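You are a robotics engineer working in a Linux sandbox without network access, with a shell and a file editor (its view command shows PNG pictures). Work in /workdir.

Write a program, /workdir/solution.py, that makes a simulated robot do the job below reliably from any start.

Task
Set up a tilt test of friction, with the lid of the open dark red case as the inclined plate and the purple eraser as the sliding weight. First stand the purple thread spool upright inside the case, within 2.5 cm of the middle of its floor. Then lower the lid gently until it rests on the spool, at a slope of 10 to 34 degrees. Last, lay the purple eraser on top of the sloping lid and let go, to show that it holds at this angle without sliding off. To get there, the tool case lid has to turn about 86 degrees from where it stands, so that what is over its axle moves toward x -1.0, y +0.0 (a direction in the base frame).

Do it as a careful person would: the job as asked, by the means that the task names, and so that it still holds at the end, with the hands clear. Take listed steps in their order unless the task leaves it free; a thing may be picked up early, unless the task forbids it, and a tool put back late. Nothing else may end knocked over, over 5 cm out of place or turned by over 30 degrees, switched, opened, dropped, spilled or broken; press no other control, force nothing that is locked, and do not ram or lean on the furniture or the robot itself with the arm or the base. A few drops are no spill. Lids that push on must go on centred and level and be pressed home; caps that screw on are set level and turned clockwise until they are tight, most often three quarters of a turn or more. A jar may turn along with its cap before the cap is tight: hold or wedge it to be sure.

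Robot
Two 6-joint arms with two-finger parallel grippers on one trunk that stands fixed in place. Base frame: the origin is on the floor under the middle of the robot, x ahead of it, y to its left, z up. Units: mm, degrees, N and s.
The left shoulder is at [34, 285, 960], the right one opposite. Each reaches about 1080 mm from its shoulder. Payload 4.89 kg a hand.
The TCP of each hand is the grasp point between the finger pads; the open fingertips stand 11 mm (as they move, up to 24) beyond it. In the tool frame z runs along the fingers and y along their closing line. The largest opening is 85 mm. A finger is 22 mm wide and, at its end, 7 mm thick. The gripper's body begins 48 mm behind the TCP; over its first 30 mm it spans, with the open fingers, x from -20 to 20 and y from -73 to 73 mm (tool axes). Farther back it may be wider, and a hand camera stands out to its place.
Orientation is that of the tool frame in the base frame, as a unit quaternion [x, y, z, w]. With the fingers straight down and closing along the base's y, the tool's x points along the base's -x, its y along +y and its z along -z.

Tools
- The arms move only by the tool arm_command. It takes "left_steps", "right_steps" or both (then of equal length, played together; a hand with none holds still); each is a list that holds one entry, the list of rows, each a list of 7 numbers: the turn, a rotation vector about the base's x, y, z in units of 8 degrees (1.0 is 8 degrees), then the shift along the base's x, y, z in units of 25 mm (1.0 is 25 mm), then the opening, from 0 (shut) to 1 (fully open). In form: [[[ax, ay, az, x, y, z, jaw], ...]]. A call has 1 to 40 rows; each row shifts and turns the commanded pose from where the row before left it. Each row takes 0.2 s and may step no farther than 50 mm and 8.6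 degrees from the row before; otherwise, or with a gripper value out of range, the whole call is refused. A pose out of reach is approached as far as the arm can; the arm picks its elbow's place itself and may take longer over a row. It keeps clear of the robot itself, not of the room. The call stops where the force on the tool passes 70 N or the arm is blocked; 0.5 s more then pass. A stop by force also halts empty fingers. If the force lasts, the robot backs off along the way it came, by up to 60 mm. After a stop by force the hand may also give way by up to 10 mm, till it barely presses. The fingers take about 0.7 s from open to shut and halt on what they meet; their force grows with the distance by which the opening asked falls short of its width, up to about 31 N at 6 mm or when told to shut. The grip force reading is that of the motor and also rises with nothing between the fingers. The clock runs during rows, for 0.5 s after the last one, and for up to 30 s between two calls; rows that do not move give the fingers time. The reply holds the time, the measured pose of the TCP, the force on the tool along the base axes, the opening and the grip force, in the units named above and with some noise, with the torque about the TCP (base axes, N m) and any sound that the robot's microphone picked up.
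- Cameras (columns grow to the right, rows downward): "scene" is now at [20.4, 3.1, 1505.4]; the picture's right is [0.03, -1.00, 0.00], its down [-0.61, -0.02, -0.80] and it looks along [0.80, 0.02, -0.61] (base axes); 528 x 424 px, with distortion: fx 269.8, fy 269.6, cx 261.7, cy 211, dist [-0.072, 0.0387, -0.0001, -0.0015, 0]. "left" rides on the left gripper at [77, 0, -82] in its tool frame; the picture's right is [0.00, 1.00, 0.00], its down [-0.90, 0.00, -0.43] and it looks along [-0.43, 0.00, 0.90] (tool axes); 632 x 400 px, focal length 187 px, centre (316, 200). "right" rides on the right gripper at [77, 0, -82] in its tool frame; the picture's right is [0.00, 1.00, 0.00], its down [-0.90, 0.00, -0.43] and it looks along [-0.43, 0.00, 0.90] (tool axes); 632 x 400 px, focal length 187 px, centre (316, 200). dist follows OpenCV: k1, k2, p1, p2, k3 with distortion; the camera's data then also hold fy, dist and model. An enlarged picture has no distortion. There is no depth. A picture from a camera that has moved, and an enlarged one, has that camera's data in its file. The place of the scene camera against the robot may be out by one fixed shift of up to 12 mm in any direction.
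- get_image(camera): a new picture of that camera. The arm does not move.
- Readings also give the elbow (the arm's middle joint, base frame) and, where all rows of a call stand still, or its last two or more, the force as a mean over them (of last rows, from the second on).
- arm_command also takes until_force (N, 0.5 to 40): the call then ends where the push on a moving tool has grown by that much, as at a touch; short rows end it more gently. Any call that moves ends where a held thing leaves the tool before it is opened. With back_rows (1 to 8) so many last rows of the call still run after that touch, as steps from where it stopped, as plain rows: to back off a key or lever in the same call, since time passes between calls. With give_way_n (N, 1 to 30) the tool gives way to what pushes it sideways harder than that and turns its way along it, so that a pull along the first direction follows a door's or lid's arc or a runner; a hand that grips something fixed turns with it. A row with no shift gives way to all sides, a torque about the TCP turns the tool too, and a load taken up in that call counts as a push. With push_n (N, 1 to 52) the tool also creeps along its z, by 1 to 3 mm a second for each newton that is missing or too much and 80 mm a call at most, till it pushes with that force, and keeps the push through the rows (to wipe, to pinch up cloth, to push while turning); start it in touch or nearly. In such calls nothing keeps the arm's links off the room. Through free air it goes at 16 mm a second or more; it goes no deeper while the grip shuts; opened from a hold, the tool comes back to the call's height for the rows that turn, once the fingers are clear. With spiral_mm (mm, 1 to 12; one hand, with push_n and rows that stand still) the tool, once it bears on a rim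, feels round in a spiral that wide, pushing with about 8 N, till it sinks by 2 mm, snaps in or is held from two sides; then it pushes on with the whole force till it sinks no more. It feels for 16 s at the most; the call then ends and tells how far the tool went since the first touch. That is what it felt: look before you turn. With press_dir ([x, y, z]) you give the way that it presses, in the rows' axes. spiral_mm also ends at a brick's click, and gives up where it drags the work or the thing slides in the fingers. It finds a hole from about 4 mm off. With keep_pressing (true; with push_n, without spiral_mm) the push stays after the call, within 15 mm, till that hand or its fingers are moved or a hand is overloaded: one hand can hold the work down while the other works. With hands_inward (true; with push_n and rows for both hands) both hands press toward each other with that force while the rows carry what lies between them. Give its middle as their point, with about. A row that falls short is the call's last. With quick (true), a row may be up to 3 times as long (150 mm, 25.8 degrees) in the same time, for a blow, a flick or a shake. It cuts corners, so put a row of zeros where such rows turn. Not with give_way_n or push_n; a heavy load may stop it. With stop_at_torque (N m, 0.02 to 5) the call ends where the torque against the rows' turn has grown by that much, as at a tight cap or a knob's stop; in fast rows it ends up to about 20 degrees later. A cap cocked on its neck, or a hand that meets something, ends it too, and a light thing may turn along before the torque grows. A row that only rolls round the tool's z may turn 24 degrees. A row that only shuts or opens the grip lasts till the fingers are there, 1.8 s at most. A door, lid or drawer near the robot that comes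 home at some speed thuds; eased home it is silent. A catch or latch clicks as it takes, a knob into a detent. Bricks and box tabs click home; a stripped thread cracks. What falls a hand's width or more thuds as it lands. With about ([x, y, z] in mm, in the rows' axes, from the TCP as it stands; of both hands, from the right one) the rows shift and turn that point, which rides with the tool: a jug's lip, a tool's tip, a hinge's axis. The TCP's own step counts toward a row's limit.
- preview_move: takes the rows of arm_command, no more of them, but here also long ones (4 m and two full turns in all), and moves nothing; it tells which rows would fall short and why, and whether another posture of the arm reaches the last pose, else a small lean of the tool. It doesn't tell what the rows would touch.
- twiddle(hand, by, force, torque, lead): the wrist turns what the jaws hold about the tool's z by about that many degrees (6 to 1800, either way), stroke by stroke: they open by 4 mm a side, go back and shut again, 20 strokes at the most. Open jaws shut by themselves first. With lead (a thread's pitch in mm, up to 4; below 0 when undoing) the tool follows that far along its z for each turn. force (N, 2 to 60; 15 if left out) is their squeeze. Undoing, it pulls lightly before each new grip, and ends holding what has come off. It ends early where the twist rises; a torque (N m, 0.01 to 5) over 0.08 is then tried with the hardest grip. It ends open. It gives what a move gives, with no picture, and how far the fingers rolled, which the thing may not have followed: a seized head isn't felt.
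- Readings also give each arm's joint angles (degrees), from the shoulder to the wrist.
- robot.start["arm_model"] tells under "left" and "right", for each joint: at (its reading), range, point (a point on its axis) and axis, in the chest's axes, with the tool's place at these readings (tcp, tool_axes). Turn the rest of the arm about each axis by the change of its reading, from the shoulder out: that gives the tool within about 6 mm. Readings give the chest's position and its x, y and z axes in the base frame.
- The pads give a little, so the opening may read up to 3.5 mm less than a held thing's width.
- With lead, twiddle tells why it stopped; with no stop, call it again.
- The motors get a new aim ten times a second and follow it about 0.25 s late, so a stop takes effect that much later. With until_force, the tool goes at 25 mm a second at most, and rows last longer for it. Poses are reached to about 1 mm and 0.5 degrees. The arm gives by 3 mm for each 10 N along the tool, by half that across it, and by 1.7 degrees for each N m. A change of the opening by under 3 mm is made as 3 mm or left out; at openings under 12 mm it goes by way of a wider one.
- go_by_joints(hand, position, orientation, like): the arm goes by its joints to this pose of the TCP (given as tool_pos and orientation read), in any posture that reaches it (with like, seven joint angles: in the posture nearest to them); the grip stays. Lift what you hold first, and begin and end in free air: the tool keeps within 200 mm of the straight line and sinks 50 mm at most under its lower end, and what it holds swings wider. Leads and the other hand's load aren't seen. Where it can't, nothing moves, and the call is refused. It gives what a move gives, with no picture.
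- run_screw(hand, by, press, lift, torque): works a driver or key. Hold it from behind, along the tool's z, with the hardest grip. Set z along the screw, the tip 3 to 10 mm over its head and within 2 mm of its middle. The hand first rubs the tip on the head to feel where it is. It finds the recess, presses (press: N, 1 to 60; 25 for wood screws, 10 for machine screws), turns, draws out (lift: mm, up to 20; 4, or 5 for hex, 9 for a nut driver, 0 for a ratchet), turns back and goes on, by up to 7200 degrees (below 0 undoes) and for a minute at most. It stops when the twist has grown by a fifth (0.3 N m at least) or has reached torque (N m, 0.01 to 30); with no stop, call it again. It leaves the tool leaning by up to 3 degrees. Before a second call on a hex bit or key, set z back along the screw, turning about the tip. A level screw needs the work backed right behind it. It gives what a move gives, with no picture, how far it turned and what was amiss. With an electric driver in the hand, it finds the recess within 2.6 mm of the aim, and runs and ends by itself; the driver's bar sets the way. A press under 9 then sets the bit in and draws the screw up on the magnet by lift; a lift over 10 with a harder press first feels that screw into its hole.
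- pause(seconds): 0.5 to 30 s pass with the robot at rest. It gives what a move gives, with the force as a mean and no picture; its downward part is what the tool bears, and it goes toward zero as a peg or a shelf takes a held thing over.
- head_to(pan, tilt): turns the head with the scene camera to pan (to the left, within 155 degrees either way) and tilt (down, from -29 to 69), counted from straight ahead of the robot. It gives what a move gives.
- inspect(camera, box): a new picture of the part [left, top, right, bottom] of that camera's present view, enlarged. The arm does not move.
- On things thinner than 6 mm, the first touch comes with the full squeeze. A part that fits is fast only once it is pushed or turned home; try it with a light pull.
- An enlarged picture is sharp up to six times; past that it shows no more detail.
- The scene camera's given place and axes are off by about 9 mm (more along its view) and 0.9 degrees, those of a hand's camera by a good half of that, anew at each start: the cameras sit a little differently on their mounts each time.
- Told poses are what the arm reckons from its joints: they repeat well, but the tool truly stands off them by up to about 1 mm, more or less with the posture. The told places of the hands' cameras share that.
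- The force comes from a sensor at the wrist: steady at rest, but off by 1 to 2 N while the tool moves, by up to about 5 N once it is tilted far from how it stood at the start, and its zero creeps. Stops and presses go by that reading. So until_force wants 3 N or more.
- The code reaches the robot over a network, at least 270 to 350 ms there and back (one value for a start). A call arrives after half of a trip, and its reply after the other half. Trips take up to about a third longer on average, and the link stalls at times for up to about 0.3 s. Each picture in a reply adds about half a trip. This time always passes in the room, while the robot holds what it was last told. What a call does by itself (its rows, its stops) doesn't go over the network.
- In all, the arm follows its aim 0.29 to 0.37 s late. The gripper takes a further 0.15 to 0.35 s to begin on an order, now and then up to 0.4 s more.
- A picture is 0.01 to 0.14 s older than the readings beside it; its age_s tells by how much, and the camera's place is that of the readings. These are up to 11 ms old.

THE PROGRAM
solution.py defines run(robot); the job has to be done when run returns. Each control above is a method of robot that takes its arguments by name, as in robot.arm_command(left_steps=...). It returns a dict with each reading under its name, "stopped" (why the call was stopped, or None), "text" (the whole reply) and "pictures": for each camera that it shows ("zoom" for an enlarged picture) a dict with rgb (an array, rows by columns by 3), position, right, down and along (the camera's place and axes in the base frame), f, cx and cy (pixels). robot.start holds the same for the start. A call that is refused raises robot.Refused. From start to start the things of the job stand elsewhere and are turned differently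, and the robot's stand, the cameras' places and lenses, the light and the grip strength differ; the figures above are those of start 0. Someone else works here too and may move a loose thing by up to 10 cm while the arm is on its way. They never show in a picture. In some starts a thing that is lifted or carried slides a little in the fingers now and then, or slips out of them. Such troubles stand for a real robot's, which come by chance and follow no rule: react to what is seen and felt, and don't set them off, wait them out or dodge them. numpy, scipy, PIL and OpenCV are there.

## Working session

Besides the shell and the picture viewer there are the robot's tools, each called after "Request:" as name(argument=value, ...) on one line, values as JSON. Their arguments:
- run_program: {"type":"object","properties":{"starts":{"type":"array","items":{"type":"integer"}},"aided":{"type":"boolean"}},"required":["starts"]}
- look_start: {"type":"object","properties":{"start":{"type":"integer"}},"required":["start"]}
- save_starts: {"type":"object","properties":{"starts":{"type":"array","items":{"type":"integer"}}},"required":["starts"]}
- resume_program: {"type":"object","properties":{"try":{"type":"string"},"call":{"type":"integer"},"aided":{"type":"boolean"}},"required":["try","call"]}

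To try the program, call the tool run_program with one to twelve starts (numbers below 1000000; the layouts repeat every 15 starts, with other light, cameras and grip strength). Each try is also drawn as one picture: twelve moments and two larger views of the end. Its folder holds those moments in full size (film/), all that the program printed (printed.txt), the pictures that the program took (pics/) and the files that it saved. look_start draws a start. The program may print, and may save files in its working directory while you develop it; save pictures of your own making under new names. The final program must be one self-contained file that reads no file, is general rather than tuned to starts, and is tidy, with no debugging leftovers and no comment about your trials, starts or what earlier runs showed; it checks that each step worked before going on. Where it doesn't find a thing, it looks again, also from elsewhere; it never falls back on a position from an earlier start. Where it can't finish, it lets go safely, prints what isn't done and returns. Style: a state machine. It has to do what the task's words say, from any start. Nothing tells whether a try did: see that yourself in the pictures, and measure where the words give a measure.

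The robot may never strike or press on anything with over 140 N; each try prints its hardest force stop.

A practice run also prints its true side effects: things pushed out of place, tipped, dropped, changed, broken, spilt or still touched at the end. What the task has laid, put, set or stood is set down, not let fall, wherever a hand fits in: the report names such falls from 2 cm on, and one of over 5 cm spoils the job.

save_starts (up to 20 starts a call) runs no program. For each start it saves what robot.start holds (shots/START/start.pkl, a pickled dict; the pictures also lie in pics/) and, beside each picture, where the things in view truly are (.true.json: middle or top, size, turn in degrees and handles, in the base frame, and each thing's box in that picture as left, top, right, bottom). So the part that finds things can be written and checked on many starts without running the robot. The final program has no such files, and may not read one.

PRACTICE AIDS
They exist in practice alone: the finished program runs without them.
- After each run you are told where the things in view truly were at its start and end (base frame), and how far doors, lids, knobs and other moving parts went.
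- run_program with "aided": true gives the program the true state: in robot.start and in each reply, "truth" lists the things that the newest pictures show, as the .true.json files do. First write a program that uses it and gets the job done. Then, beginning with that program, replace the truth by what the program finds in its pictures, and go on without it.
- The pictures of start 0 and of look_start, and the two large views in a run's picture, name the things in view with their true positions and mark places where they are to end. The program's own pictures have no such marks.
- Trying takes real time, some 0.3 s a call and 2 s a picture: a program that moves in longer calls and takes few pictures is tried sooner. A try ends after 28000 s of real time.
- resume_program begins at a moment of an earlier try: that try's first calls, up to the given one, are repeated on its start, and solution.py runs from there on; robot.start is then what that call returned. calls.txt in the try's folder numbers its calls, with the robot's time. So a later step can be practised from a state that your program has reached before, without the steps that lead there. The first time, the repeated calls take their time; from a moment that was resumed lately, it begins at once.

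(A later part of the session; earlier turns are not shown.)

View /tmp/m0.png

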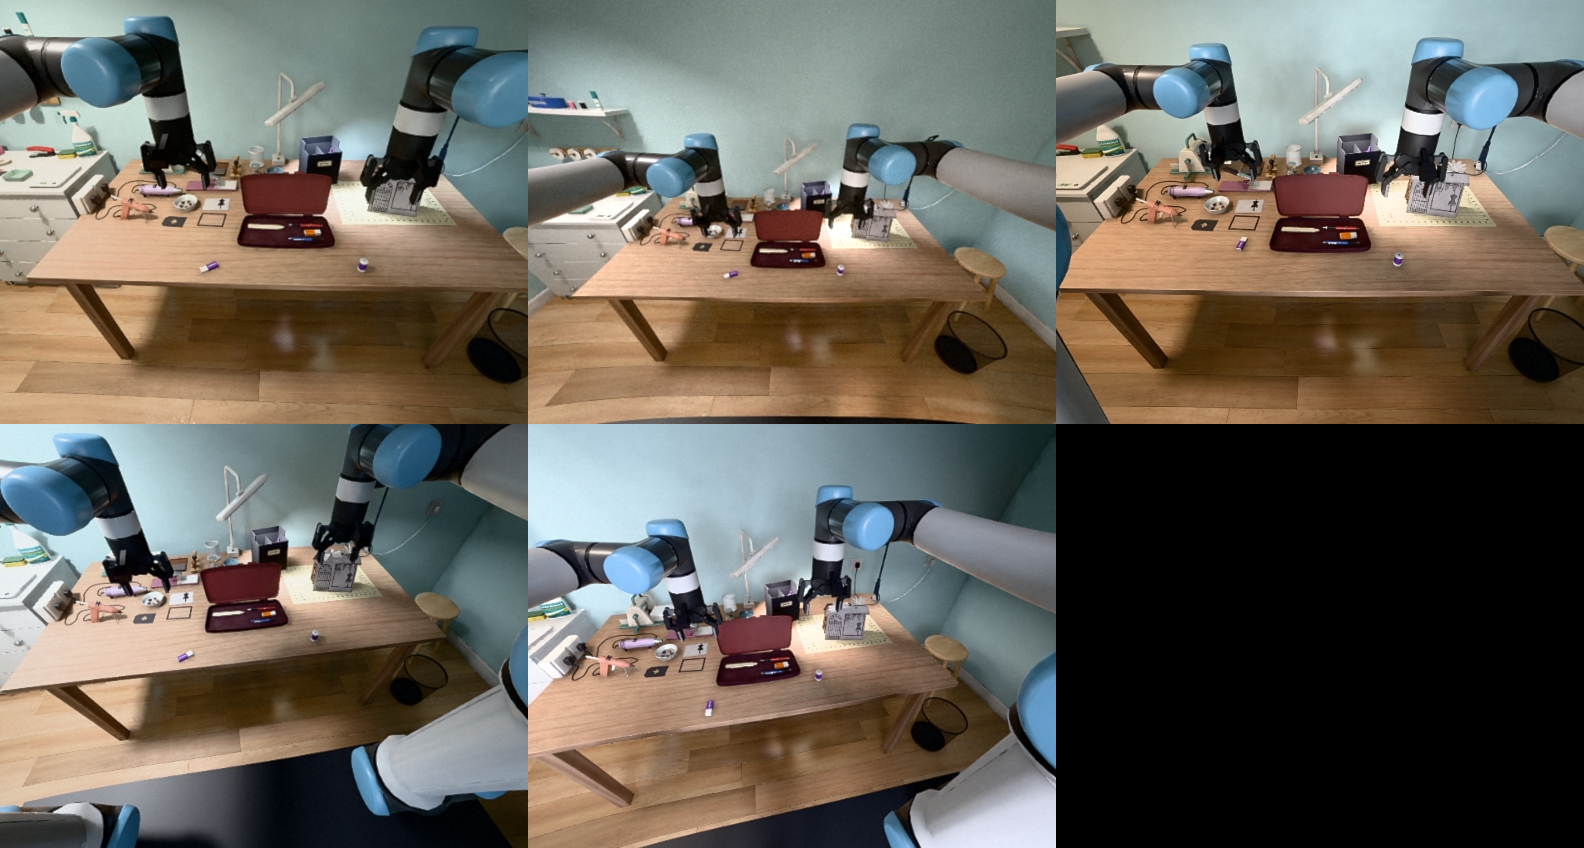

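View /tmp/m1.png

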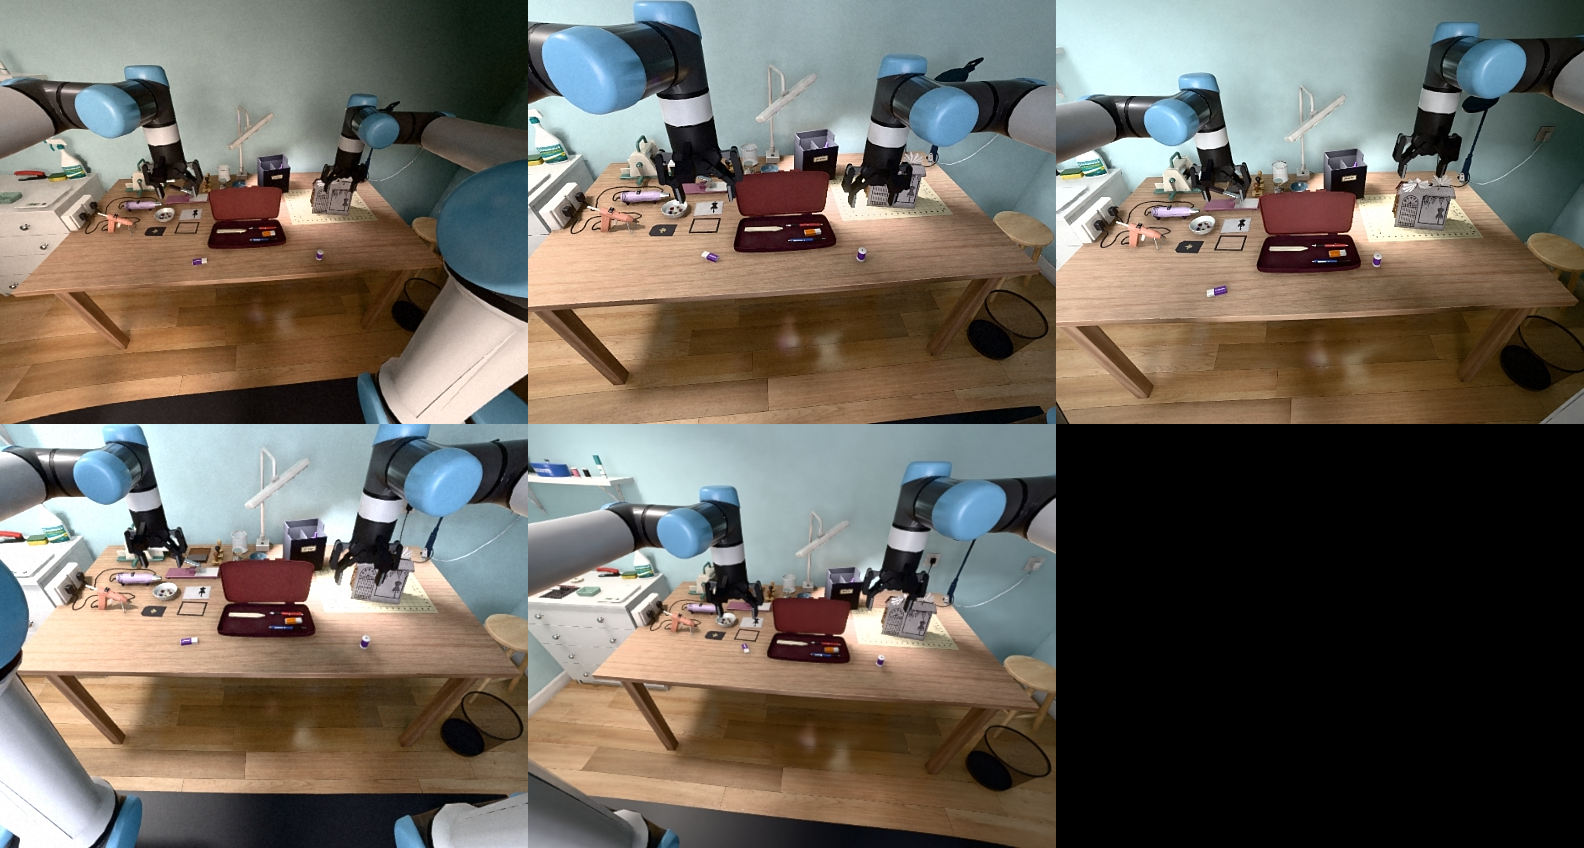

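View /tmp/m2.png

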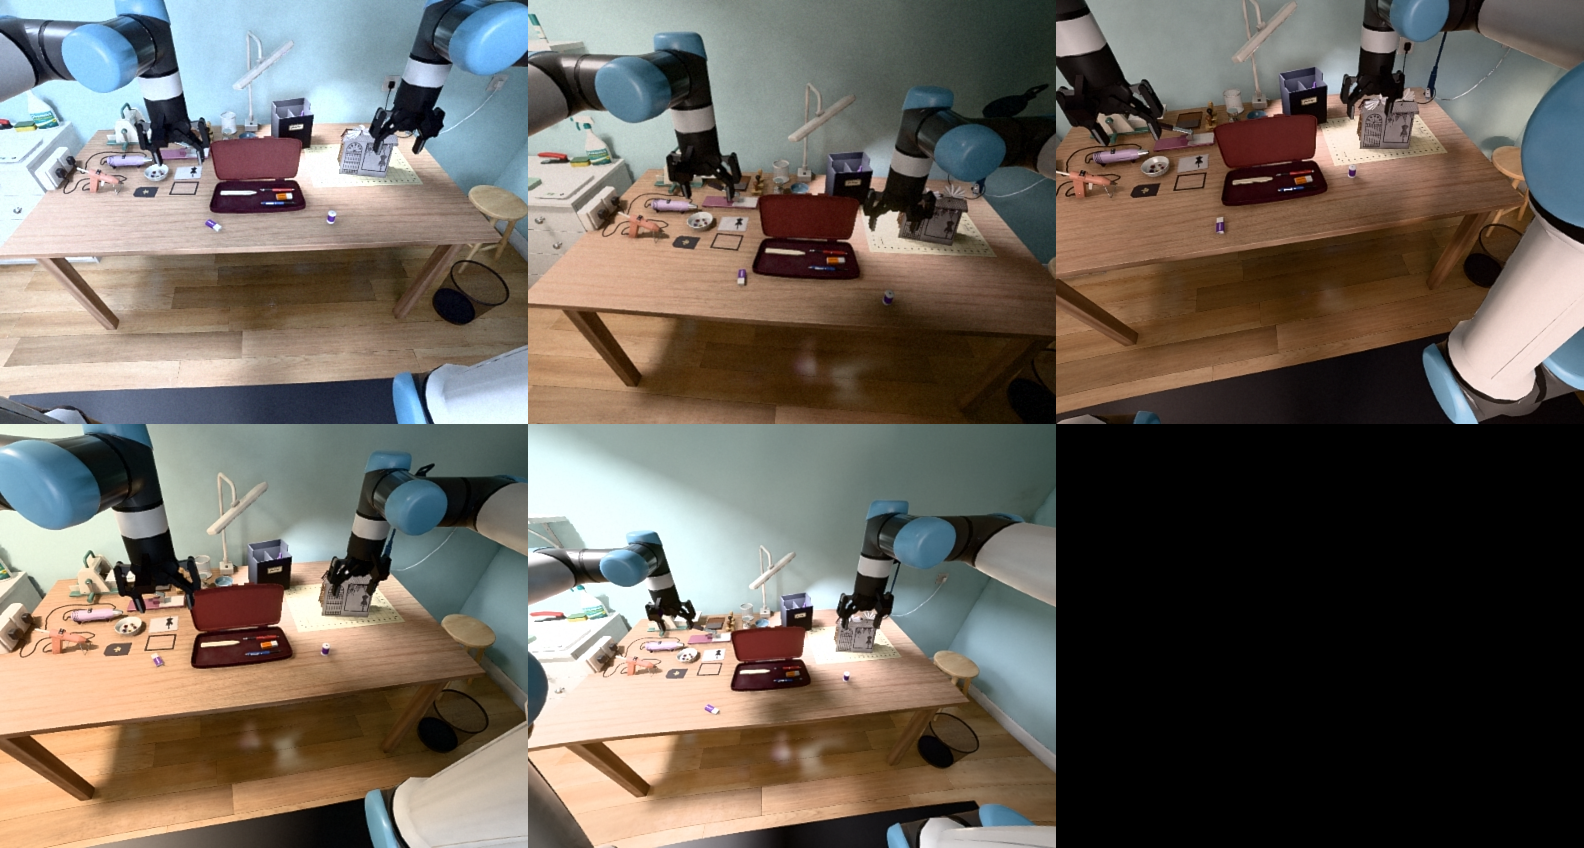

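```bash
cd /workdir; mkdir -p dev; cat > dev/lib.py <<'EOF'
import numpy as np, cv2, pickle
from scipy.spatial.transform import Rotation as Rot
DOWN = np.diag([-1.0, 1.0, -1.0])
def rot(ax, deg): return Rot.from_euler(ax, deg, degrees=True).as_matrix()
class R:
    def __init__(s, robot):
        s.r = robot; s.last = robot.start; s.jaw = {h: min(1.0, s.last[h+'_grip_width']/85) for h in ('left','right')}
    def pose(s, h):
        return np.array(s.last[h+'_tool_pos'], float), Rot.from_quat(s.last[h+'_orientation']).as_matrix()
    def rows(s, h, way, step=40, turn=7.5, jaw=None):
        p, M = s.pose(h); rows = []
        if jaw is not None: s.jaw[h] = jaw
        for q, N in way:
            q = np.array(q, float); N = M if N is None else N
            rv = Rot.from_matrix(N @ M.T).as_rotvec(degrees=True)
            n = max(1, int(np.ceil(max(np.linalg.norm(q-p)/step, np.linalg.norm(rv)/turn))))
            rows += [[*(rv/n/8), *((q-p)/n/25), s.jaw[h]]]*n
            p, M = q, N
        return [[float(v) for v in r] for r in rows]
    def go(s, h, way, step=40, turn=7.5, jaw=None, hold=0, **kw):
        rows = s.rows(h, way, step, turn, jaw) + [[0,0,0,0,0,0,s.jaw[h]]]*hold
        for i in range(0, len(rows), 40):
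            s.last = s.r.arm_command(**{h+'_steps': [rows[i:i+40]]}, **kw)
            if s.last['stopped']: break
        L = s.last
        print(h, 't', L['time_s'], 'pos', L[h+'_tool_pos'], 'F', L[h+'_ft_force'], 'T', L[h+'_ft_torque'], 'w', L[h+'_grip_width'], L[h+'_gripper_force'], 'stop', L['stopped'])
        return L
    def preview(s, h, way):
        return s.r.preview_move(**{h+'_steps': [s.rows(h, way, 2000, 90)]})
def proj(c, P):
    d = np.atleast_2d(P) - c['position']; z = d @ c['along']; x = d @ c['right']/z; y = d @ c['down']/z
    if 'dist' in c:
        k1,k2,p1,p2,k3 = c['dist']; r2 = x*x+y*y; g = 1+k1*r2+k2*r2**2+k3*r2**3
        x, y = x*g+2*p1*x*y+p2*(r2+2*x*x), y*g+p1*(r2+2*y*y)+2*p2*x*y
    return np.c_[c['cx']+c['f']*x, c['cy']+c.get('fy', c['f'])*y]
EOF
cat > dev/e1.py <<'EOF'
def run(robot):
    r = R(robot); T = {t['name']: t for t in robot.start['truth']}
    sc = robot.start['pictures']['scene']
    c = np.array(T['tool case']['top'])
    for P, w in ((c+[40,0,60], 66), (T['thread spool']['centre'], 44), (T['eraser']['centre'], 44)):
        u, v = proj(sc, P)[0]
        z = robot.inspect(camera='scene', box=[int(u-w), int(v-w*.8), int(u+w), int(v+w*.8)])
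        print(z['text']); print({k: (v if k!='rgb' else v.shape) for k, v in z['pictures']['zoom'].items()})
    sp = np.array(T['thread spool']['centre']); er = np.array(T['eraser']['centre'])
    L = r.go('right', [(sp+[0,0,110], DOWN)]); print(L['text'], L.keys(), L['pictures'].keys())
    L = robot.get_image(camera='right'); print(L['text'], L.keys())
    z = robot.inspect(camera='right', box=[216,130,416,290]); print({k: (v if k!='rgb' else v.shape) for k, v in z['pictures']['zoom'].items()})
    r.go('left', [(er+[0,0,110], DOWN)])
    robot.get_image(camera='left'); robot.inspect(camera='left', box=[216,130,416,290])
    r.go('left', [([520,330,1100], DOWN)])
    r.go('right', [(sp+[0,0,200], DOWN), (c+[-50,0,180], DOWN)])
    robot.get_image(camera='right'); robot.inspect(camera='right', box=[166,110,466,330])
    r.go('right', [([560,-330,1100], DOWN)])
    M = rot('x', -35) @ rot('z', -90) @ DOWN
    print(r.preview('left', [(c+[80,300,220], M)])['text'])
    r.go('left', [(c+[80,300,220], M)])
    robot.get_image(camera='left'); robot.inspect(camera='left', box=[166,40,466,300])
EOF
cat dev/lib.py dev/e1.py > solution.py
```

```text
(no output)
```

Request:
run_program(starts=[0], aided=true)

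```text
start 0: the program ran to its end; ended at 25 s after 18 calls; force stops 0; side effects: none; picture: runs/002_start0/film.png
truly, at the start (base frame, mm): thread spool middle [650.0, -307.0, 781.0], turned -127.0 degrees; tool case top [828.0, -51.0, 763.0], turned -90.0 degrees; tool case lid middle [954.0, -51.0, 864.0], turned to 108.0 degrees (shut 0.0, open 108.0); eraser middle [642.0, 216.0, 766.0], turned 123.0 degrees
truly, at the end (base frame, mm): thread spool middle [650.0, -307.0, 781.0], turned -127.0 degrees; tool case top [828.0, -51.0, 763.0], turned -90.0 degrees; tool case lid middle [954.0, -51.0, 864.0], turned to 108.0 degrees (shut 0.0, open 108.0); eraser middle [642.0, 216.0, 766.0], turned 123.0 degrees; window frame middle [904.0, 255.0, 761.0], turned -93.0 degrees; window backing middle [1012.0, 255.0, 761.0], turned -88.0 degrees; rose dish middle [1000.0, 390.0, 773.0], turned -90.0 degrees; powdered tag middle [888.0, 415.0, 761.0], turned -4.0 degrees; paper rose middle [1013.0, 408.0, 768.0], turned 10.0 degrees; punch lever middle [1155.0, 335.0, 843.0], turned to -0.0 degrees (shut 0.0, open 32.0); punch pin middle [1155.0, 274.0, 795.0], slid to -0.0 (shut 0.0, open 7.0); bone folder middle [858.0, 26.0, 766.0], turned -92.0 degrees; lever punch middle [1155.0, 300.0, 789.0], turned -90.0 degrees; tulle piece middle [1122.0, 72.0, 763.0], its own corners [[1076.0, 126.0, 760.0], [1084.0, 19.0, 760.0], [1166.0, 19.0, 760.0], [1158.0, 126.0, 760.0]], 100% lying open; tool case middle [830.0, -50.0, 773.0], turned -90.0 degrees; glue gun middle [905.0, 583.0, 820.0], turned -90.0 degrees
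truly, parts that move: tool case lid turns from 0 (shut) to 108 (open) degrees: 108 at the start, 108 to 108 on the way, 108 at the end; album cover turns from 0 (shut) to 255 (open) degrees: 24.8 at the start, 24.8 to 24.8 on the way, 24.8 at the end; striped album page turns from 0 (shut) to 255 (open) degrees: 9.2 at the start, 9.2 to 9.2 on the way, 9.2 at the end; dotted album page turns from 0 (shut) to 255 (open) degrees: 2.8 at the start, 2.8 to 2.8 on the way, 2.8 at the end; punch lever turns from 0 (shut) to 32 (open) degrees: -0 at the start, -0 to -0 on the way, -0 at the end; punch pin slides from 0 (shut) to 7 (open) mm: -0 at the start, -0 to -0 on the way, -0 at the end
': array([  20.4,    3.1, 1505.4]), 'right': array([ 0.0292, -0.9996,  0.    ]), 'down': array([-0.6052, -0.0177, -0.7959]), 'along': array([ 0.7955,  0.0232, -0.6055]), 'f': 1581.3, 'cx': 594.5, 'cy': -135.2, 'age_s': 0.129, 'rgb': (425, 528, 3)}
right t 3.9 pos [649.1, -307.4, 891.4] F [-0.3, 0.7, 0.3] T [-0.13, -0.05, 0.01] w 85.2 0.0 stop None
time_s: 3.9
left_tool_pos: [526.2, 193.3, 1177.8]
left_orientation: [0.0, 1.0, 0.0, 0.0]
left_ft_force: [0.0, 0.1, -0.2]
left_ft_torque: [-0.02, 0.0, -0.02]
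left_grip_width: 85.2
left_gripper_force: 0.0
left_joint angles: [11.0, 1.4, 0.0, 83.5, 84.9, 90.0, 10.9]
left_elbow: [69.1, 411.1, 1385.0]
right_tool_pos: [649.1, -307.4, 891.4]
right_orientation: [0.0, 1.0, 0.001, -0.001]
right_ft_force: [-0.3, 0.7, 0.3]
right_ft_torque: [-0.13, -0.05, 0.01]
right_grip_width: 85.2
right_gripper_force: 0.0
right_joint angles: [-2.1, 22.2, 0.0, 102.0, 124.1, 89.9, -2.1]
right_elbow: [221.1, -418.9, 1354.0]
right joints allow a turn about the tool's z of: [170.0, -170.0]
chest position: [0.1, -0.1, 959.8]
chest axes: [[1.0, 0.0001, 0.0], [-0.0001, 1.0, 0.0], [0.0, 0.0, 1.0]]
head pan, tilt: [1.7, 37.3] dict_keys(['stopped', 'text', 'time_s', 'left_tool_pos', 'left_orientation', 'left_ft_force', 'left_ft_torque', 'left_grip_width', 'left_gripper_force', 'left_joint angles', 'left_elbow', 'right_tool_pos', 'right_orientation', 'right_ft_force', 'right_ft_torque', 'right_grip_width', 'right_gripper_force', 'right_joint angles', 'right_elbow', "right joints allow a turn about the tool's z of", 'chest position', 'chest axes', 'head pan, tilt', 'truth', 'pictures']) dict_keys([])
taken dict_keys(['stopped', 'text', 'taken', 'truth', 'pictures'])
{'position': array([ 572.3, -307.4,  972.6]), 'right': array([ 6.e-04,  1.e+00, -8.e-04]), 'down': array([ 9.021e-01, -2.000e-04,  4.314e-01]), 'along': array([ 4.314e-01, -9.000e-04, -9.021e-01]), 'f': 466.9, 'cx': 316.0, 'cy': 175.0, 'age_s': 0.123, 'rgb': (400, 632, 3)}
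left t 7.7 pos [642.6, 215.7, 876.0] F [-0.9, 0.2, -0.3] T [-0.03, -0.13, 0.0] w 85.2 0.1 stop None
left t 11.0 pos [519.7, 330.5, 1100.1] F [-0.4, 1.0, -0.1] T [-0.13, -0.04, -0.01] w 85.2 0.1 stop None
right t 15.2 pos [778.7, -51.8, 943.1] F [0.2, 0.2, 0.2] T [-0.02, 0.05, 0.0] w 85.2 0.0 stop None
right t 20.1 pos [559.9, -328.8, 1100.0] F [0.3, -0.2, 0.0] T [0.01, 0.05, -0.01] w 85.2 0.1 stop None
every row is in reach
left t 24.0 pos [908.6, 249.2, 983.4] F [0.6, -0.3, 0.6] T [0.08, 0.11, -0.02] w 85.2 0.0 stop None
```

```bash
cd /workdir; ls runs runs/002_start0 runs/002_start0/pics; cat runs/002_start0/calls.txt | cut -c1-200; cat > dev/mont.py <<'EOF'
import sys
from PIL import Image, ImageDraw
def mont(out, files, cols=3, w=None):
    ims=[Image.open(f).convert('RGB') for f in files]
    if w: ims=[i.resize((w,int(i.height*w/i.width)),Image.LANCZOS) for i in ims]
    W=max(i.width for i in ims);H=max(i.height for i in ims)
    M=Image.new('RGB',(W*cols,H*((len(ims)+cols-1)//cols)))
    for k,i in enumerate(ims):
        ImageDraw.Draw(i).text((2,2),files[k][-36:],fill=(0,255,0))
        M.paste(i,((k%cols)*W,(k//cols)*H))
    M.save(out)
if __name__=='__main__':
    mont(sys.argv[1], sys.argv[4:], int(sys.argv[2]), int(sys.argv[3]))
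EOF
python3 dev/mont.py /tmp/a.png 3 0 $(ls runs/002_start0/pics/*.png | grep -v 000_)
```

```text
runs:
002_start0

runs/002_start0:
calls.txt
film
film.png
pics
printed.txt
solution.py

runs/002_start0/pics:
000_left.json
000_left.png
000_right.json
000_right.png
000_scene.json
000_scene.png
001_zoom.json
001_zoom.png
002_zoom.json
002_zoom.png
003_zoom.json
003_zoom.png
005_right.json
005_right.png
006_zoom.json
006_zoom.png
009_left.json
009_left.png
010_zoom.json
010_zoom.png
014_right.json
014_right.png
015_zoom.json
015_zoom.png
020_left.json
020_left.png
021_zoom.json
021_zoom.png
1 0.2 s inspect
2 0.7 s inspect
3 1.1 s inspect
4 3.9 s arm_command
5 4.2 s get_image
6 4.7 s inspect
7 7.7 s arm_command
8 8.0 s get_image
9 8.5 s inspect
10 11.0 s arm_command
11 15.2 s arm_command
12 15.5 s get_image
13 16.0 s inspect
14 20.1 s arm_command
15 20.4 s preview_move
16 24.0 s arm_command
17 24.4 s get_image
18 24.9 s inspect
```

View /tmp/a.png

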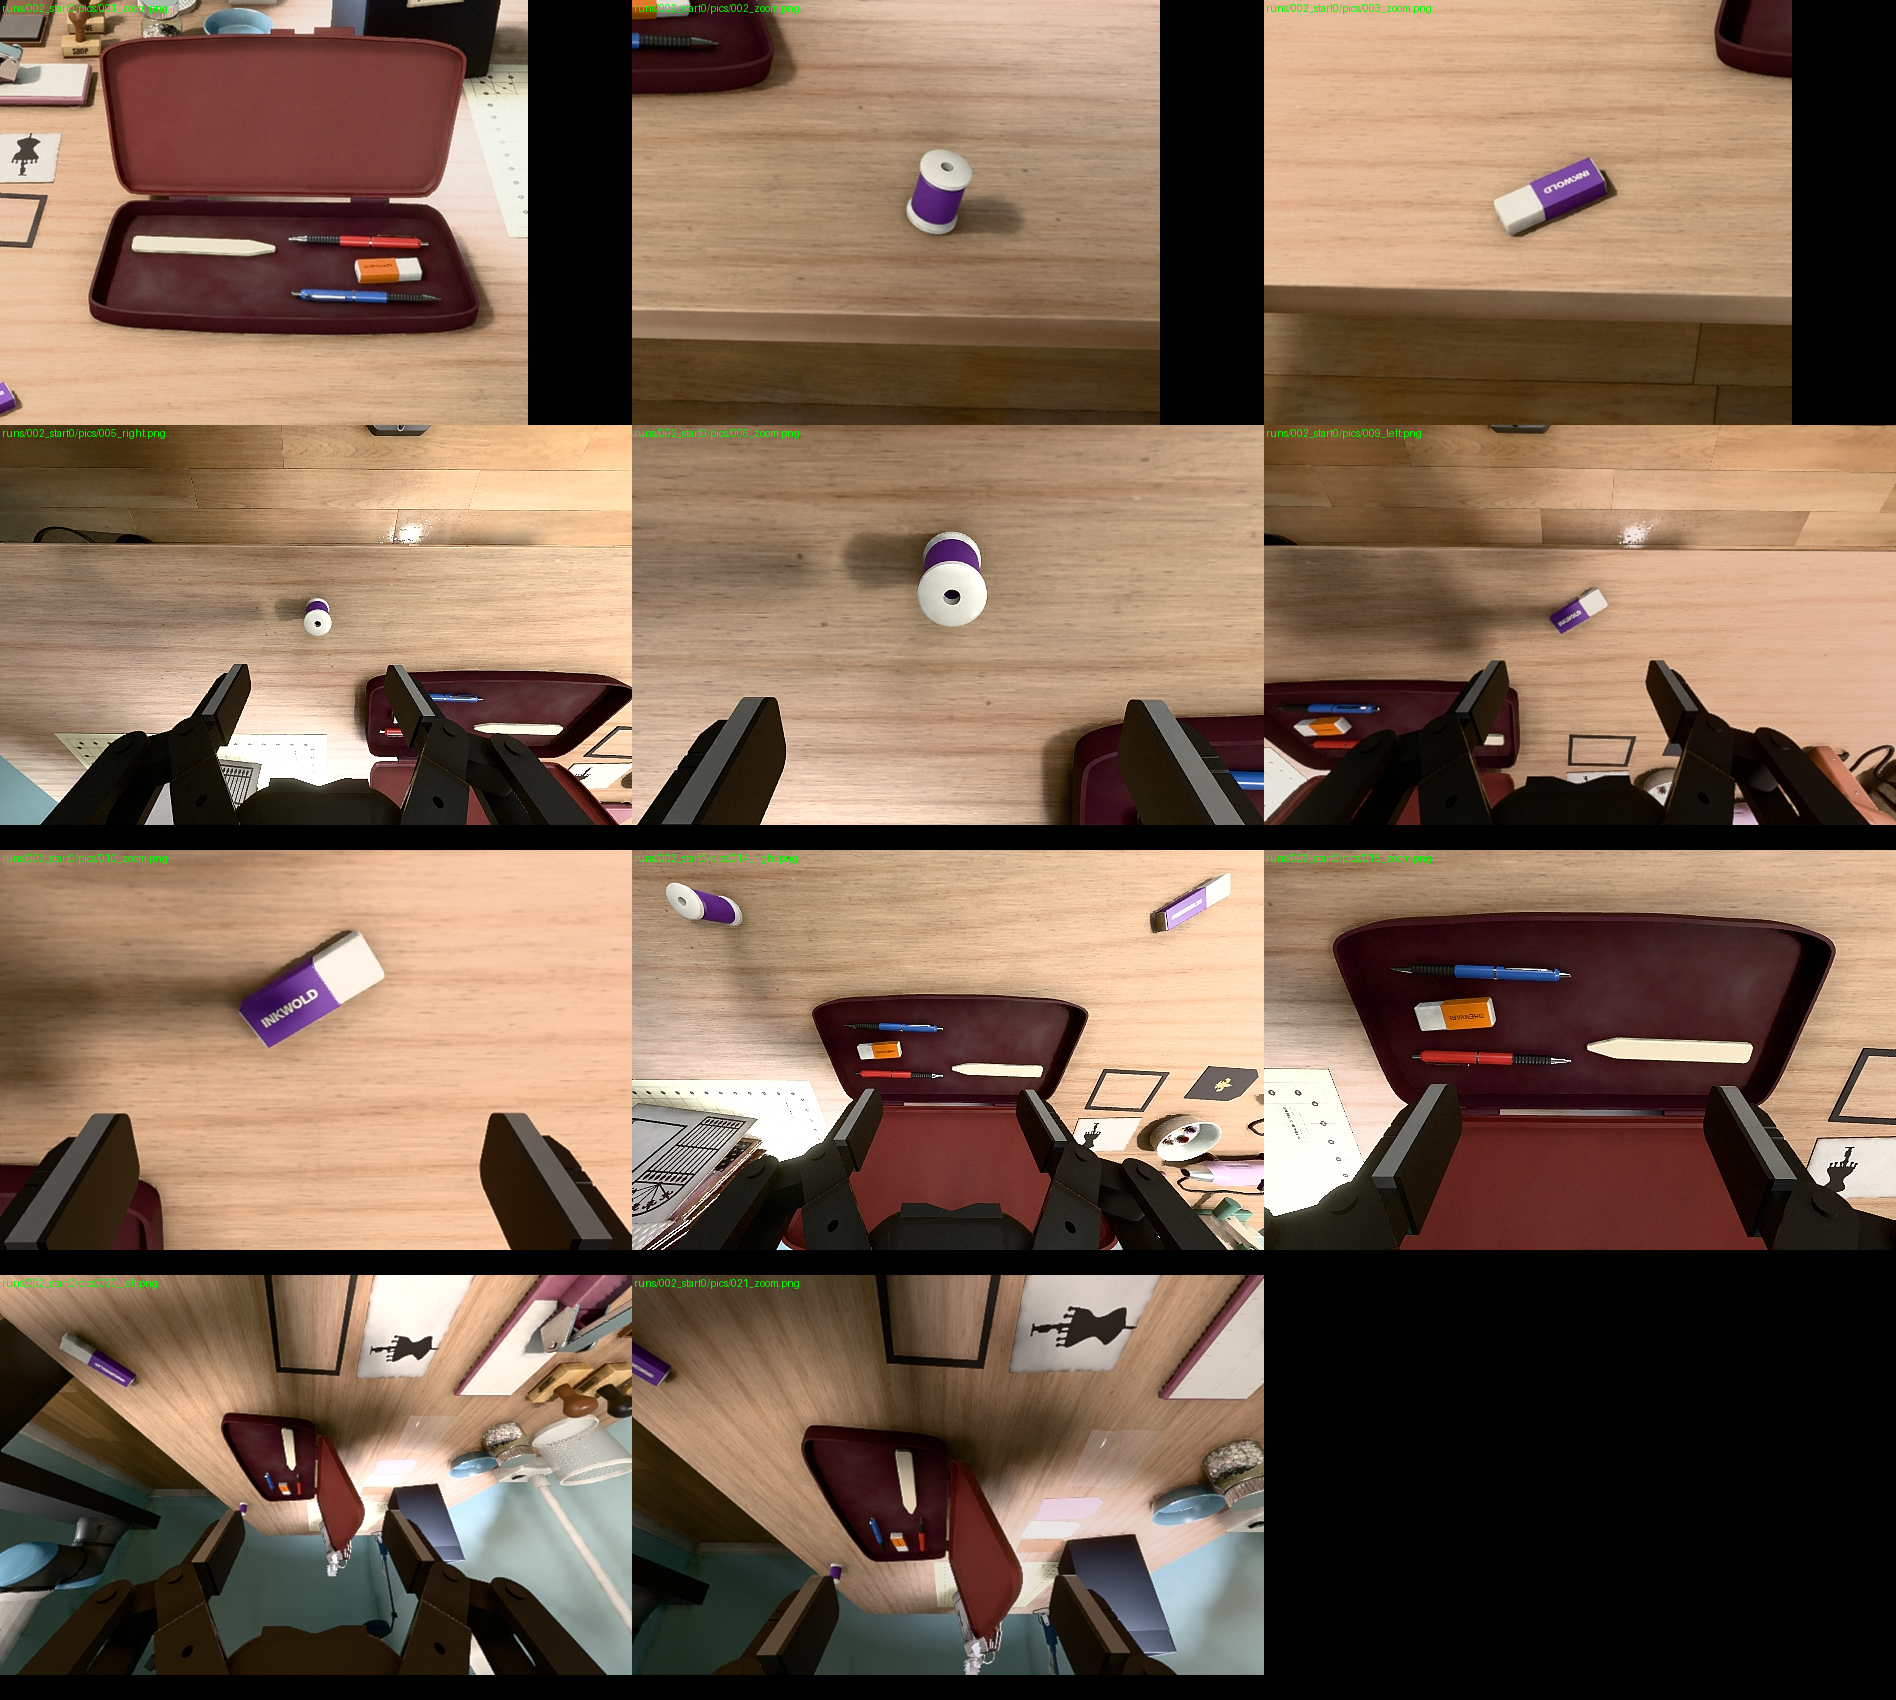

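```bash
cd /workdir; ls runs/002_start0/film; cat > dev/util.py <<'EOF'
import sys,json,numpy as np,cv2
sys.path.insert(0,'/workdir/dev')
from lib import proj
from PIL import Image
def load(f):
    f=f.replace('.png','')
    c=json.load(open(f+'.json'))
    for k in ('position','right','down','along','dist'):
        if k in c: c[k]=np.array(c[k],float)
    c['rgb']=np.array(Image.open(f+'.png').convert('RGB')); return c
def rect(c,O,U,V,ur,vr,s=3,grid=20):
    us=np.arange(ur[0],ur[1],1/s);vs=np.arange(vr[0],vr[1],1/s)
    uu,vv=np.meshgrid(us,vs)
    P=np.array(O)+uu.reshape(-1,1)*np.array(U)+vv.reshape(-1,1)*np.array(V)
    p=proj(c,P).astype(np.float32).reshape(*uu.shape,2)
    im=cv2.remap(c['rgb'],p[...,0],p[...,1],cv2.INTER_CUBIC)
    im=(255*(im/255.)**.6).astype(np.uint8)
    if grid:
        for u in range(-400,400,grid):
            for v in range(-400,400,grid):
                cv2.circle(im,(int((u-ur[0])*s),int((v-vr[0])*s)),3 if u%100==0 and v%100==0 else 1,(0,255,0),-1)
    return im
EOF
python3 -c "
from dev.util import *
a=rect(load('runs/002_start0/pics/015_zoom'),[828,-51,765],[0,-1,0],[-1,0,0],(-180,180),(-100,100),2.5)
b=rect(load('runs/002_start0/pics/015_zoom'),[828,-51,782],[0,-1,0],[-1,0,0],(-180,180),(-100,100),2.5)
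c=rect(load('runs/002_start0/pics/001_zoom'),[828,-51,782],[0,-1,0],[-1,0,0],(-180,180),(-100,100),2.5)
d=rect(load('runs/002_start0/pics/001_zoom'),[916,-51,782],[0,-1,0],[-.309,0,-.951],(-180,180),(-195,5),2.5)
Image.fromarray(np.vstack([np.hstack([a,b]),np.hstack([c,d])])).save('/tmp/a.png')
"
```

```text
00_0s.png
01_0s.png
02_8s.png
03_8s.png
04_8s.png
05_15s.png
06_15s.png
07_20s.png
08_20s.png
09_20s.png
10_25s.png
11_25s.png
```

View /tmp/a.png

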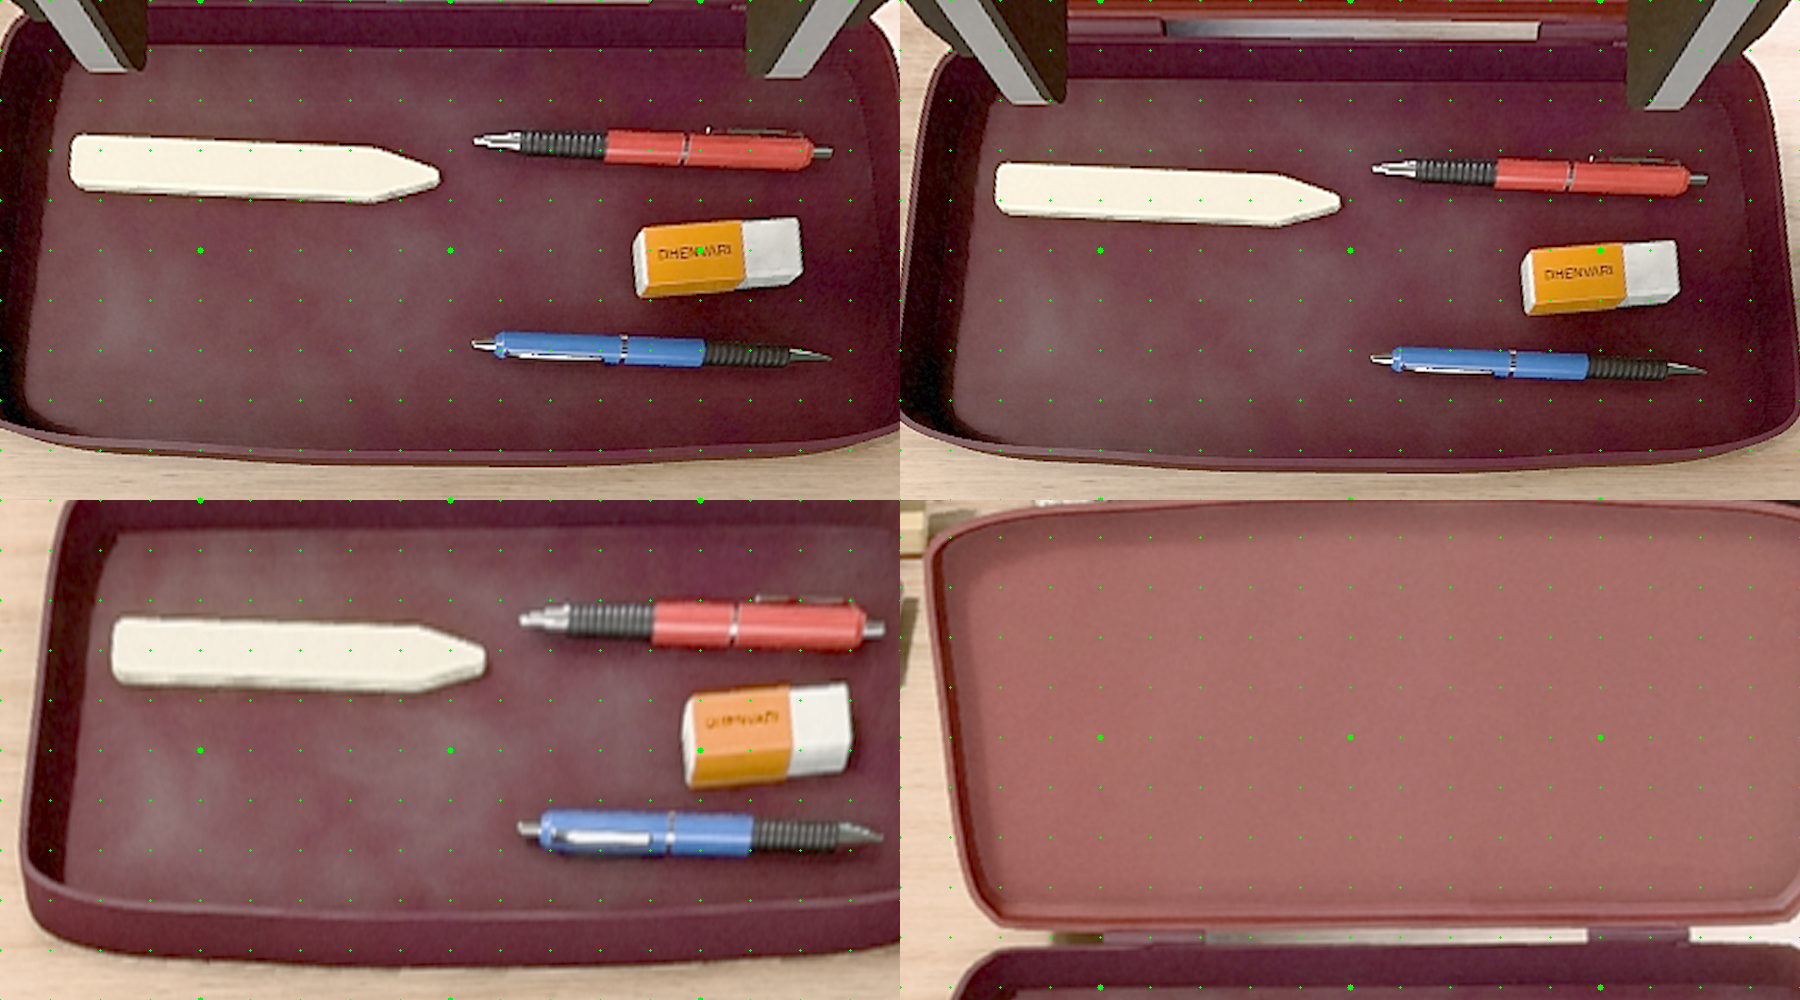

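View /workdir/runs/002_start0/film.png

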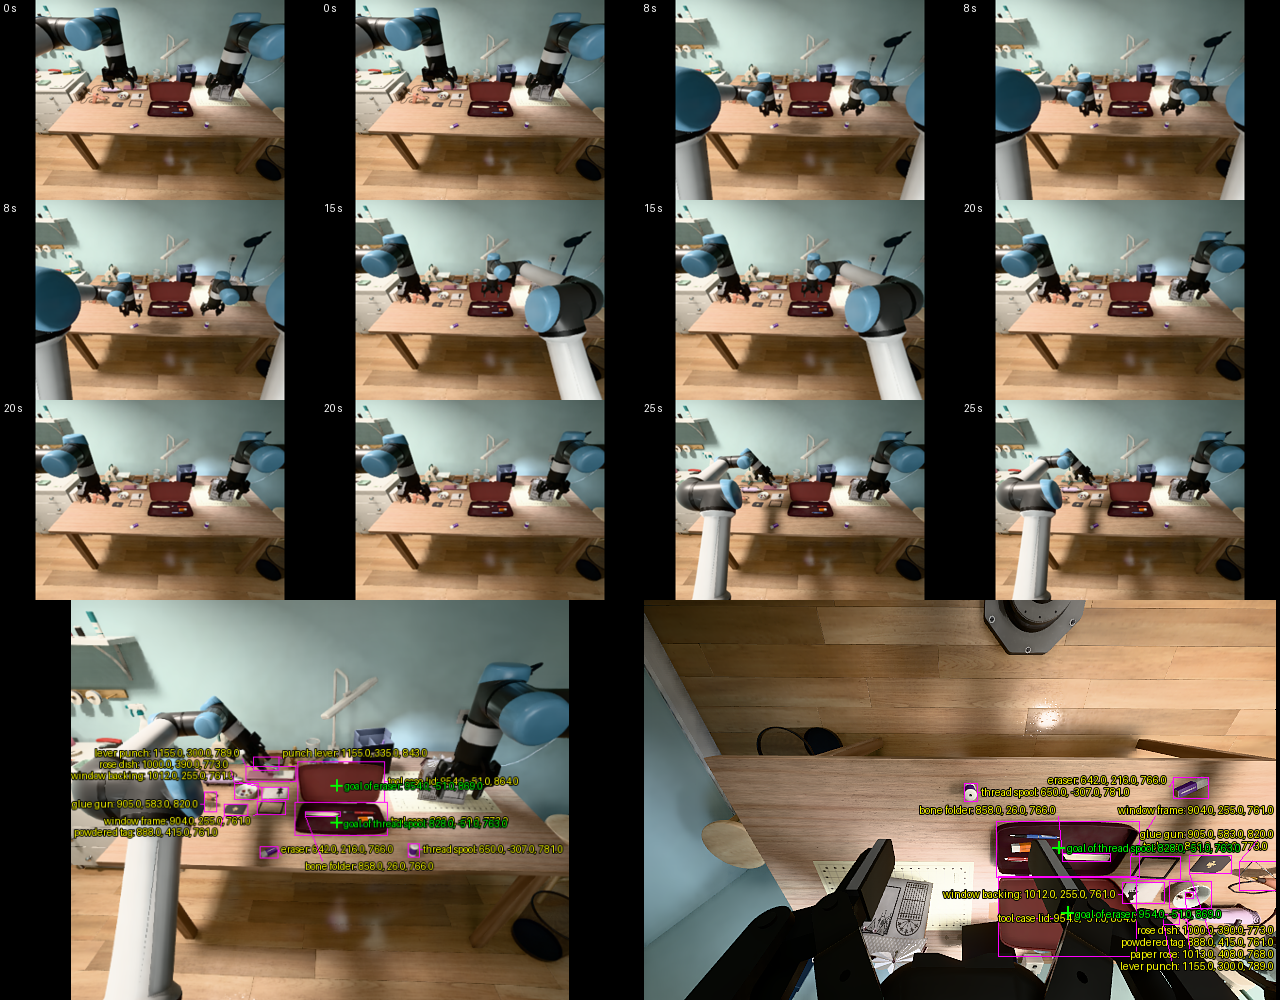

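```bash
cd /workdir; cat > dev/e2.py <<'EOF'
def run(robot):
    r = R(robot); T = {t['name']: t for t in robot.start['truth']}
    c = np.array(T['tool case']['top'])
    sp = np.array(T['thread spool']['centre']); sp[2]=760
    r.go('right', [(sp+[0,0,90], DOWN)])
    robot.inspect(camera='right', box=[216,160,416,286])
    r.go('right', [(sp+[0,0,33], DOWN)], step=15, jaw=0.7)
    r.go('right', [], jaw=0, hold=1)
    robot.inspect(camera='right', box=[216,190,416,316])
    r.go('right', [(sp+[0,0,73], DOWN)], step=15)
    robot.inspect(camera='right', box=[216,190,416,316])
    g = c+[-6,0,0]
    r.go('right', [(g+[0,0,70], DOWN)], step=25)
    robot.get_image(camera='right')
    r.go('right', [(g+[0,0,43], DOWN)], step=15, hold=3)
    L=r.go('right', [(g+[0,0,25], DOWN)], step=1.5, until_force=3); print(L['text'][:300])
    r.go('right', [], hold=3)
    r.go('right', [], jaw=0.6, hold=1)
    robot.inspect(camera='right', box=[216,190,416,316])
    r.go('right', [(g+[0,0,130], DOWN)], step=20)
    robot.get_image(camera='right')
    pv = np.array(T['tool case lid']['pivot'])
    for h,y in (('right',-50),('right',-110),('left',60),('left',110)):
      for sg in (90,-90):
        for tilt in (10,20,30):
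            M = rot('y',-tilt) @ rot('z', sg) @ DOWN
            print(h,y,sg,tilt,r.preview(h, [(pv+[-100,y,250], M),(pv+[55,y,160], M)])['text'][:90])
    M = rot('y',-35) @ rot('z', 90) @ DOWN
    r.go('right', [(pv+[-120,-100,250], M),(pv+[40,-150,215], M)], jaw=1)
    robot.get_image(camera='right'); robot.inspect(camera='right', box=[166,110,466,330])
    r.go('right', [(pv+[40,-60,200], M)], jaw=1)
    robot.get_image(camera='right'); robot.inspect(camera='right', box=[166,110,466,330])
EOF
cat dev/lib.py dev/e2.py > solution.py
```

```text
(no output)
```

Request:
run_program(starts=[0], aided=true)

```text
start 0: the program ran to its end; ended at 41 s after 46 calls; force stops 0; side effects: none; picture: runs/003_start0/film.png
truly, at the start (base frame, mm): thread spool middle [650.0, -307.0, 781.0], turned -127.0 degrees; tool case top [828.0, -51.0, 763.0], turned -90.0 degrees; tool case lid middle [954.0, -51.0, 864.0], turned to 108.0 degrees (shut 0.0, open 108.0); eraser middle [642.0, 216.0, 766.0], turned 123.0 degrees
truly, at the end (base frame, mm): thread spool middle [823.0, -51.0, 784.0], turned -132.0 degrees; tool case top [828.0, -51.0, 763.0], turned -90.0 degrees; tool case lid middle [954.0, -51.0, 864.0], turned to 108.0 degrees (shut 0.0, open 108.0); eraser middle [642.0, 216.0, 766.0], turned 123.0 degrees; pen middle [868.0, -132.0, 768.0], turned 88.0 degrees; eraser middle [823.0, -157.0, 769.0], turned -85.0 degrees; tool case middle [830.0, -50.0, 773.0], turned -90.0 degrees; card tag middle [1108.0, -120.0, 761.0], turned -92.0 degrees; pen middle [785.0, -132.0, 768.0], turned -92.0 degrees; bone folder middle [858.0, 26.0, 766.0], turned -92.0 degrees; card tag middle [1113.0, -44.0, 761.0], turned -86.0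 degrees; card tag middle [1112.0, -195.0, 761.0], turned -87.0 degrees; desk lamp head middle [1228.0, -93.0, 1141.0], turned to 0.0 degrees (shut 0.0, open 50.0); tulle piece middle [1122.0, 72.0, 763.0], its own corners [[1076.0, 126.0, 760.0], [1084.0, 19.0, 760.0], [1166.0, 19.0, 760.0], [1158.0, 126.0, 760.0]], 100% lying open; desk caddy middle [1232.0, -226.0, 865.0], turned -77.0 degrees; glue bottle middle [1217.0, -273.0, 855.0], turned -77.0 degrees
truly, parts that move: tool case lid turns from 0 (shut) to 108 (open) degrees: 108 at the start, 108 to 108 on the way, 108 at the end; album cover turns from 0 (shut) to 255 (open) degrees: 24.8 at the start, 24.8 to 24.8 on the way, 24.8 at the end; striped album page turns from 0 (shut) to 255 (open) degrees: 9.2 at the start, 9.2 to 9.2 on the way, 9.2 at the end; dotted album page turns from 0 (shut) to 255 (open) degrees: 2.8 at the start, 2.8 to 2.8 on the way, 2.8 at the end; desk lamp head turns from 0 (shut) to 50 (open) degrees: 0 at the start, 0 to 0 on the way, 0 at the end; flowered album page turns from 0 (shut) to 255 (open) degrees: 9.6 at the start, 9.6 to 9.6 on the way, 9.6 at the end
per_force: 0.1
left_joint angles: [10.9, 1.4, 0.0, 83.5, 84.9, 90.0, 10.9]
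left_elbow: [69.1, 411.1, 1385.0]
rig
right t 20.0 pos [822.6, -50.7, 795.7] F [0.7, 0.1, 0.1] T [-0.01, 0.1, 0.01] w 27.1 30.8 stop None
right t 21.7 pos [822.6, -50.7, 795.7] F [0.3, 0.0, 0.1] T [-0.01, 0.05, 0.02] w 50.9 0.2 stop None
right t 24.2 pos [821.7, -51.6, 892.9] F [0.1, -0.2, -0.7] T [0.04, 0.02, 0.0] w 50.9 0.0 stop None
right -50 90 10 right hand would fall short: row 3 (row 3: joint 3 at its end (1 is at the shoulder); shor
right -50 90 20 every row is in reach
right -50 90 30 every row is in reach
right -50 -90 10 right hand would fall short: row 3 (row 3: joint 3 at its end (1 is at the shoulder); shor
right -50 -90 20 every row is in reach
right -50 -90 30 every row is in reach
right -110 90 10 right hand would fall short: row 3 (row 3: joint 3 at its end (1 is at the shoulder); shor
right -110 90 20 every row is in reach
right -110 90 30 every row is in reach
right -110 -90 10 right hand would fall short: row 3 (row 3: joint 3 at its end (1 is at the shoulder); shor
right -110 -90 20 every row is in reach
right -110 -90 30 every row is in reach
left 60 90 10 left hand would fall short: row 2, 3 (row 2: the arm would meet the other arm; short by 78
left 60 90 20 left hand would fall short: row 2, 3 (row 2: the arm would meet the other arm; short by 73
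left 60 90 30 left hand would fall short: row 2, 3 (row 2: the arm would meet the other arm; short by 69
left 60 -90 10 left hand would fall short: row 2, 3 (row 2: the arm would meet the other arm; short by 49
left 60 -90 20 left hand would fall short: row 2, 3 (row 2: the arm would meet the other arm; short by 45
left 60 -90 30 left hand would fall short: row 2, 3 (row 2: the arm would meet the other arm; short by 40
left 110 90 10 left hand would fall short: row 2, 3 (row 2: the arm would meet the other arm; short by 32
left 110 90 20 left hand would fall short: row 2, 3 (row 2: the arm would meet the other arm; short by 24
left 110 90 30 left hand would fall short: row 2, 3 (row 2: the arm would meet the other arm; short by 18
left 110 -90 10 left hand would fall short: row 3 (row 3: joint 3 at its end (1 is at the shoulder); short
left 110 -90 20 every row is in reach
left 110 -90 30 every row is in reach
right t 37.5 pos [955.6, -201.1, 997.1] F [-1.1, 0.1, -0.5] T [-0.06, -0.14, -0.04] w 85.2 0.1 stop None
right t 40.1 pos [956.5, -109.9, 981.8] F [-0.7, -0.2, -0.1] T [-0.02, -0.1, 0.01] w 85.2 0.1 stop None
```

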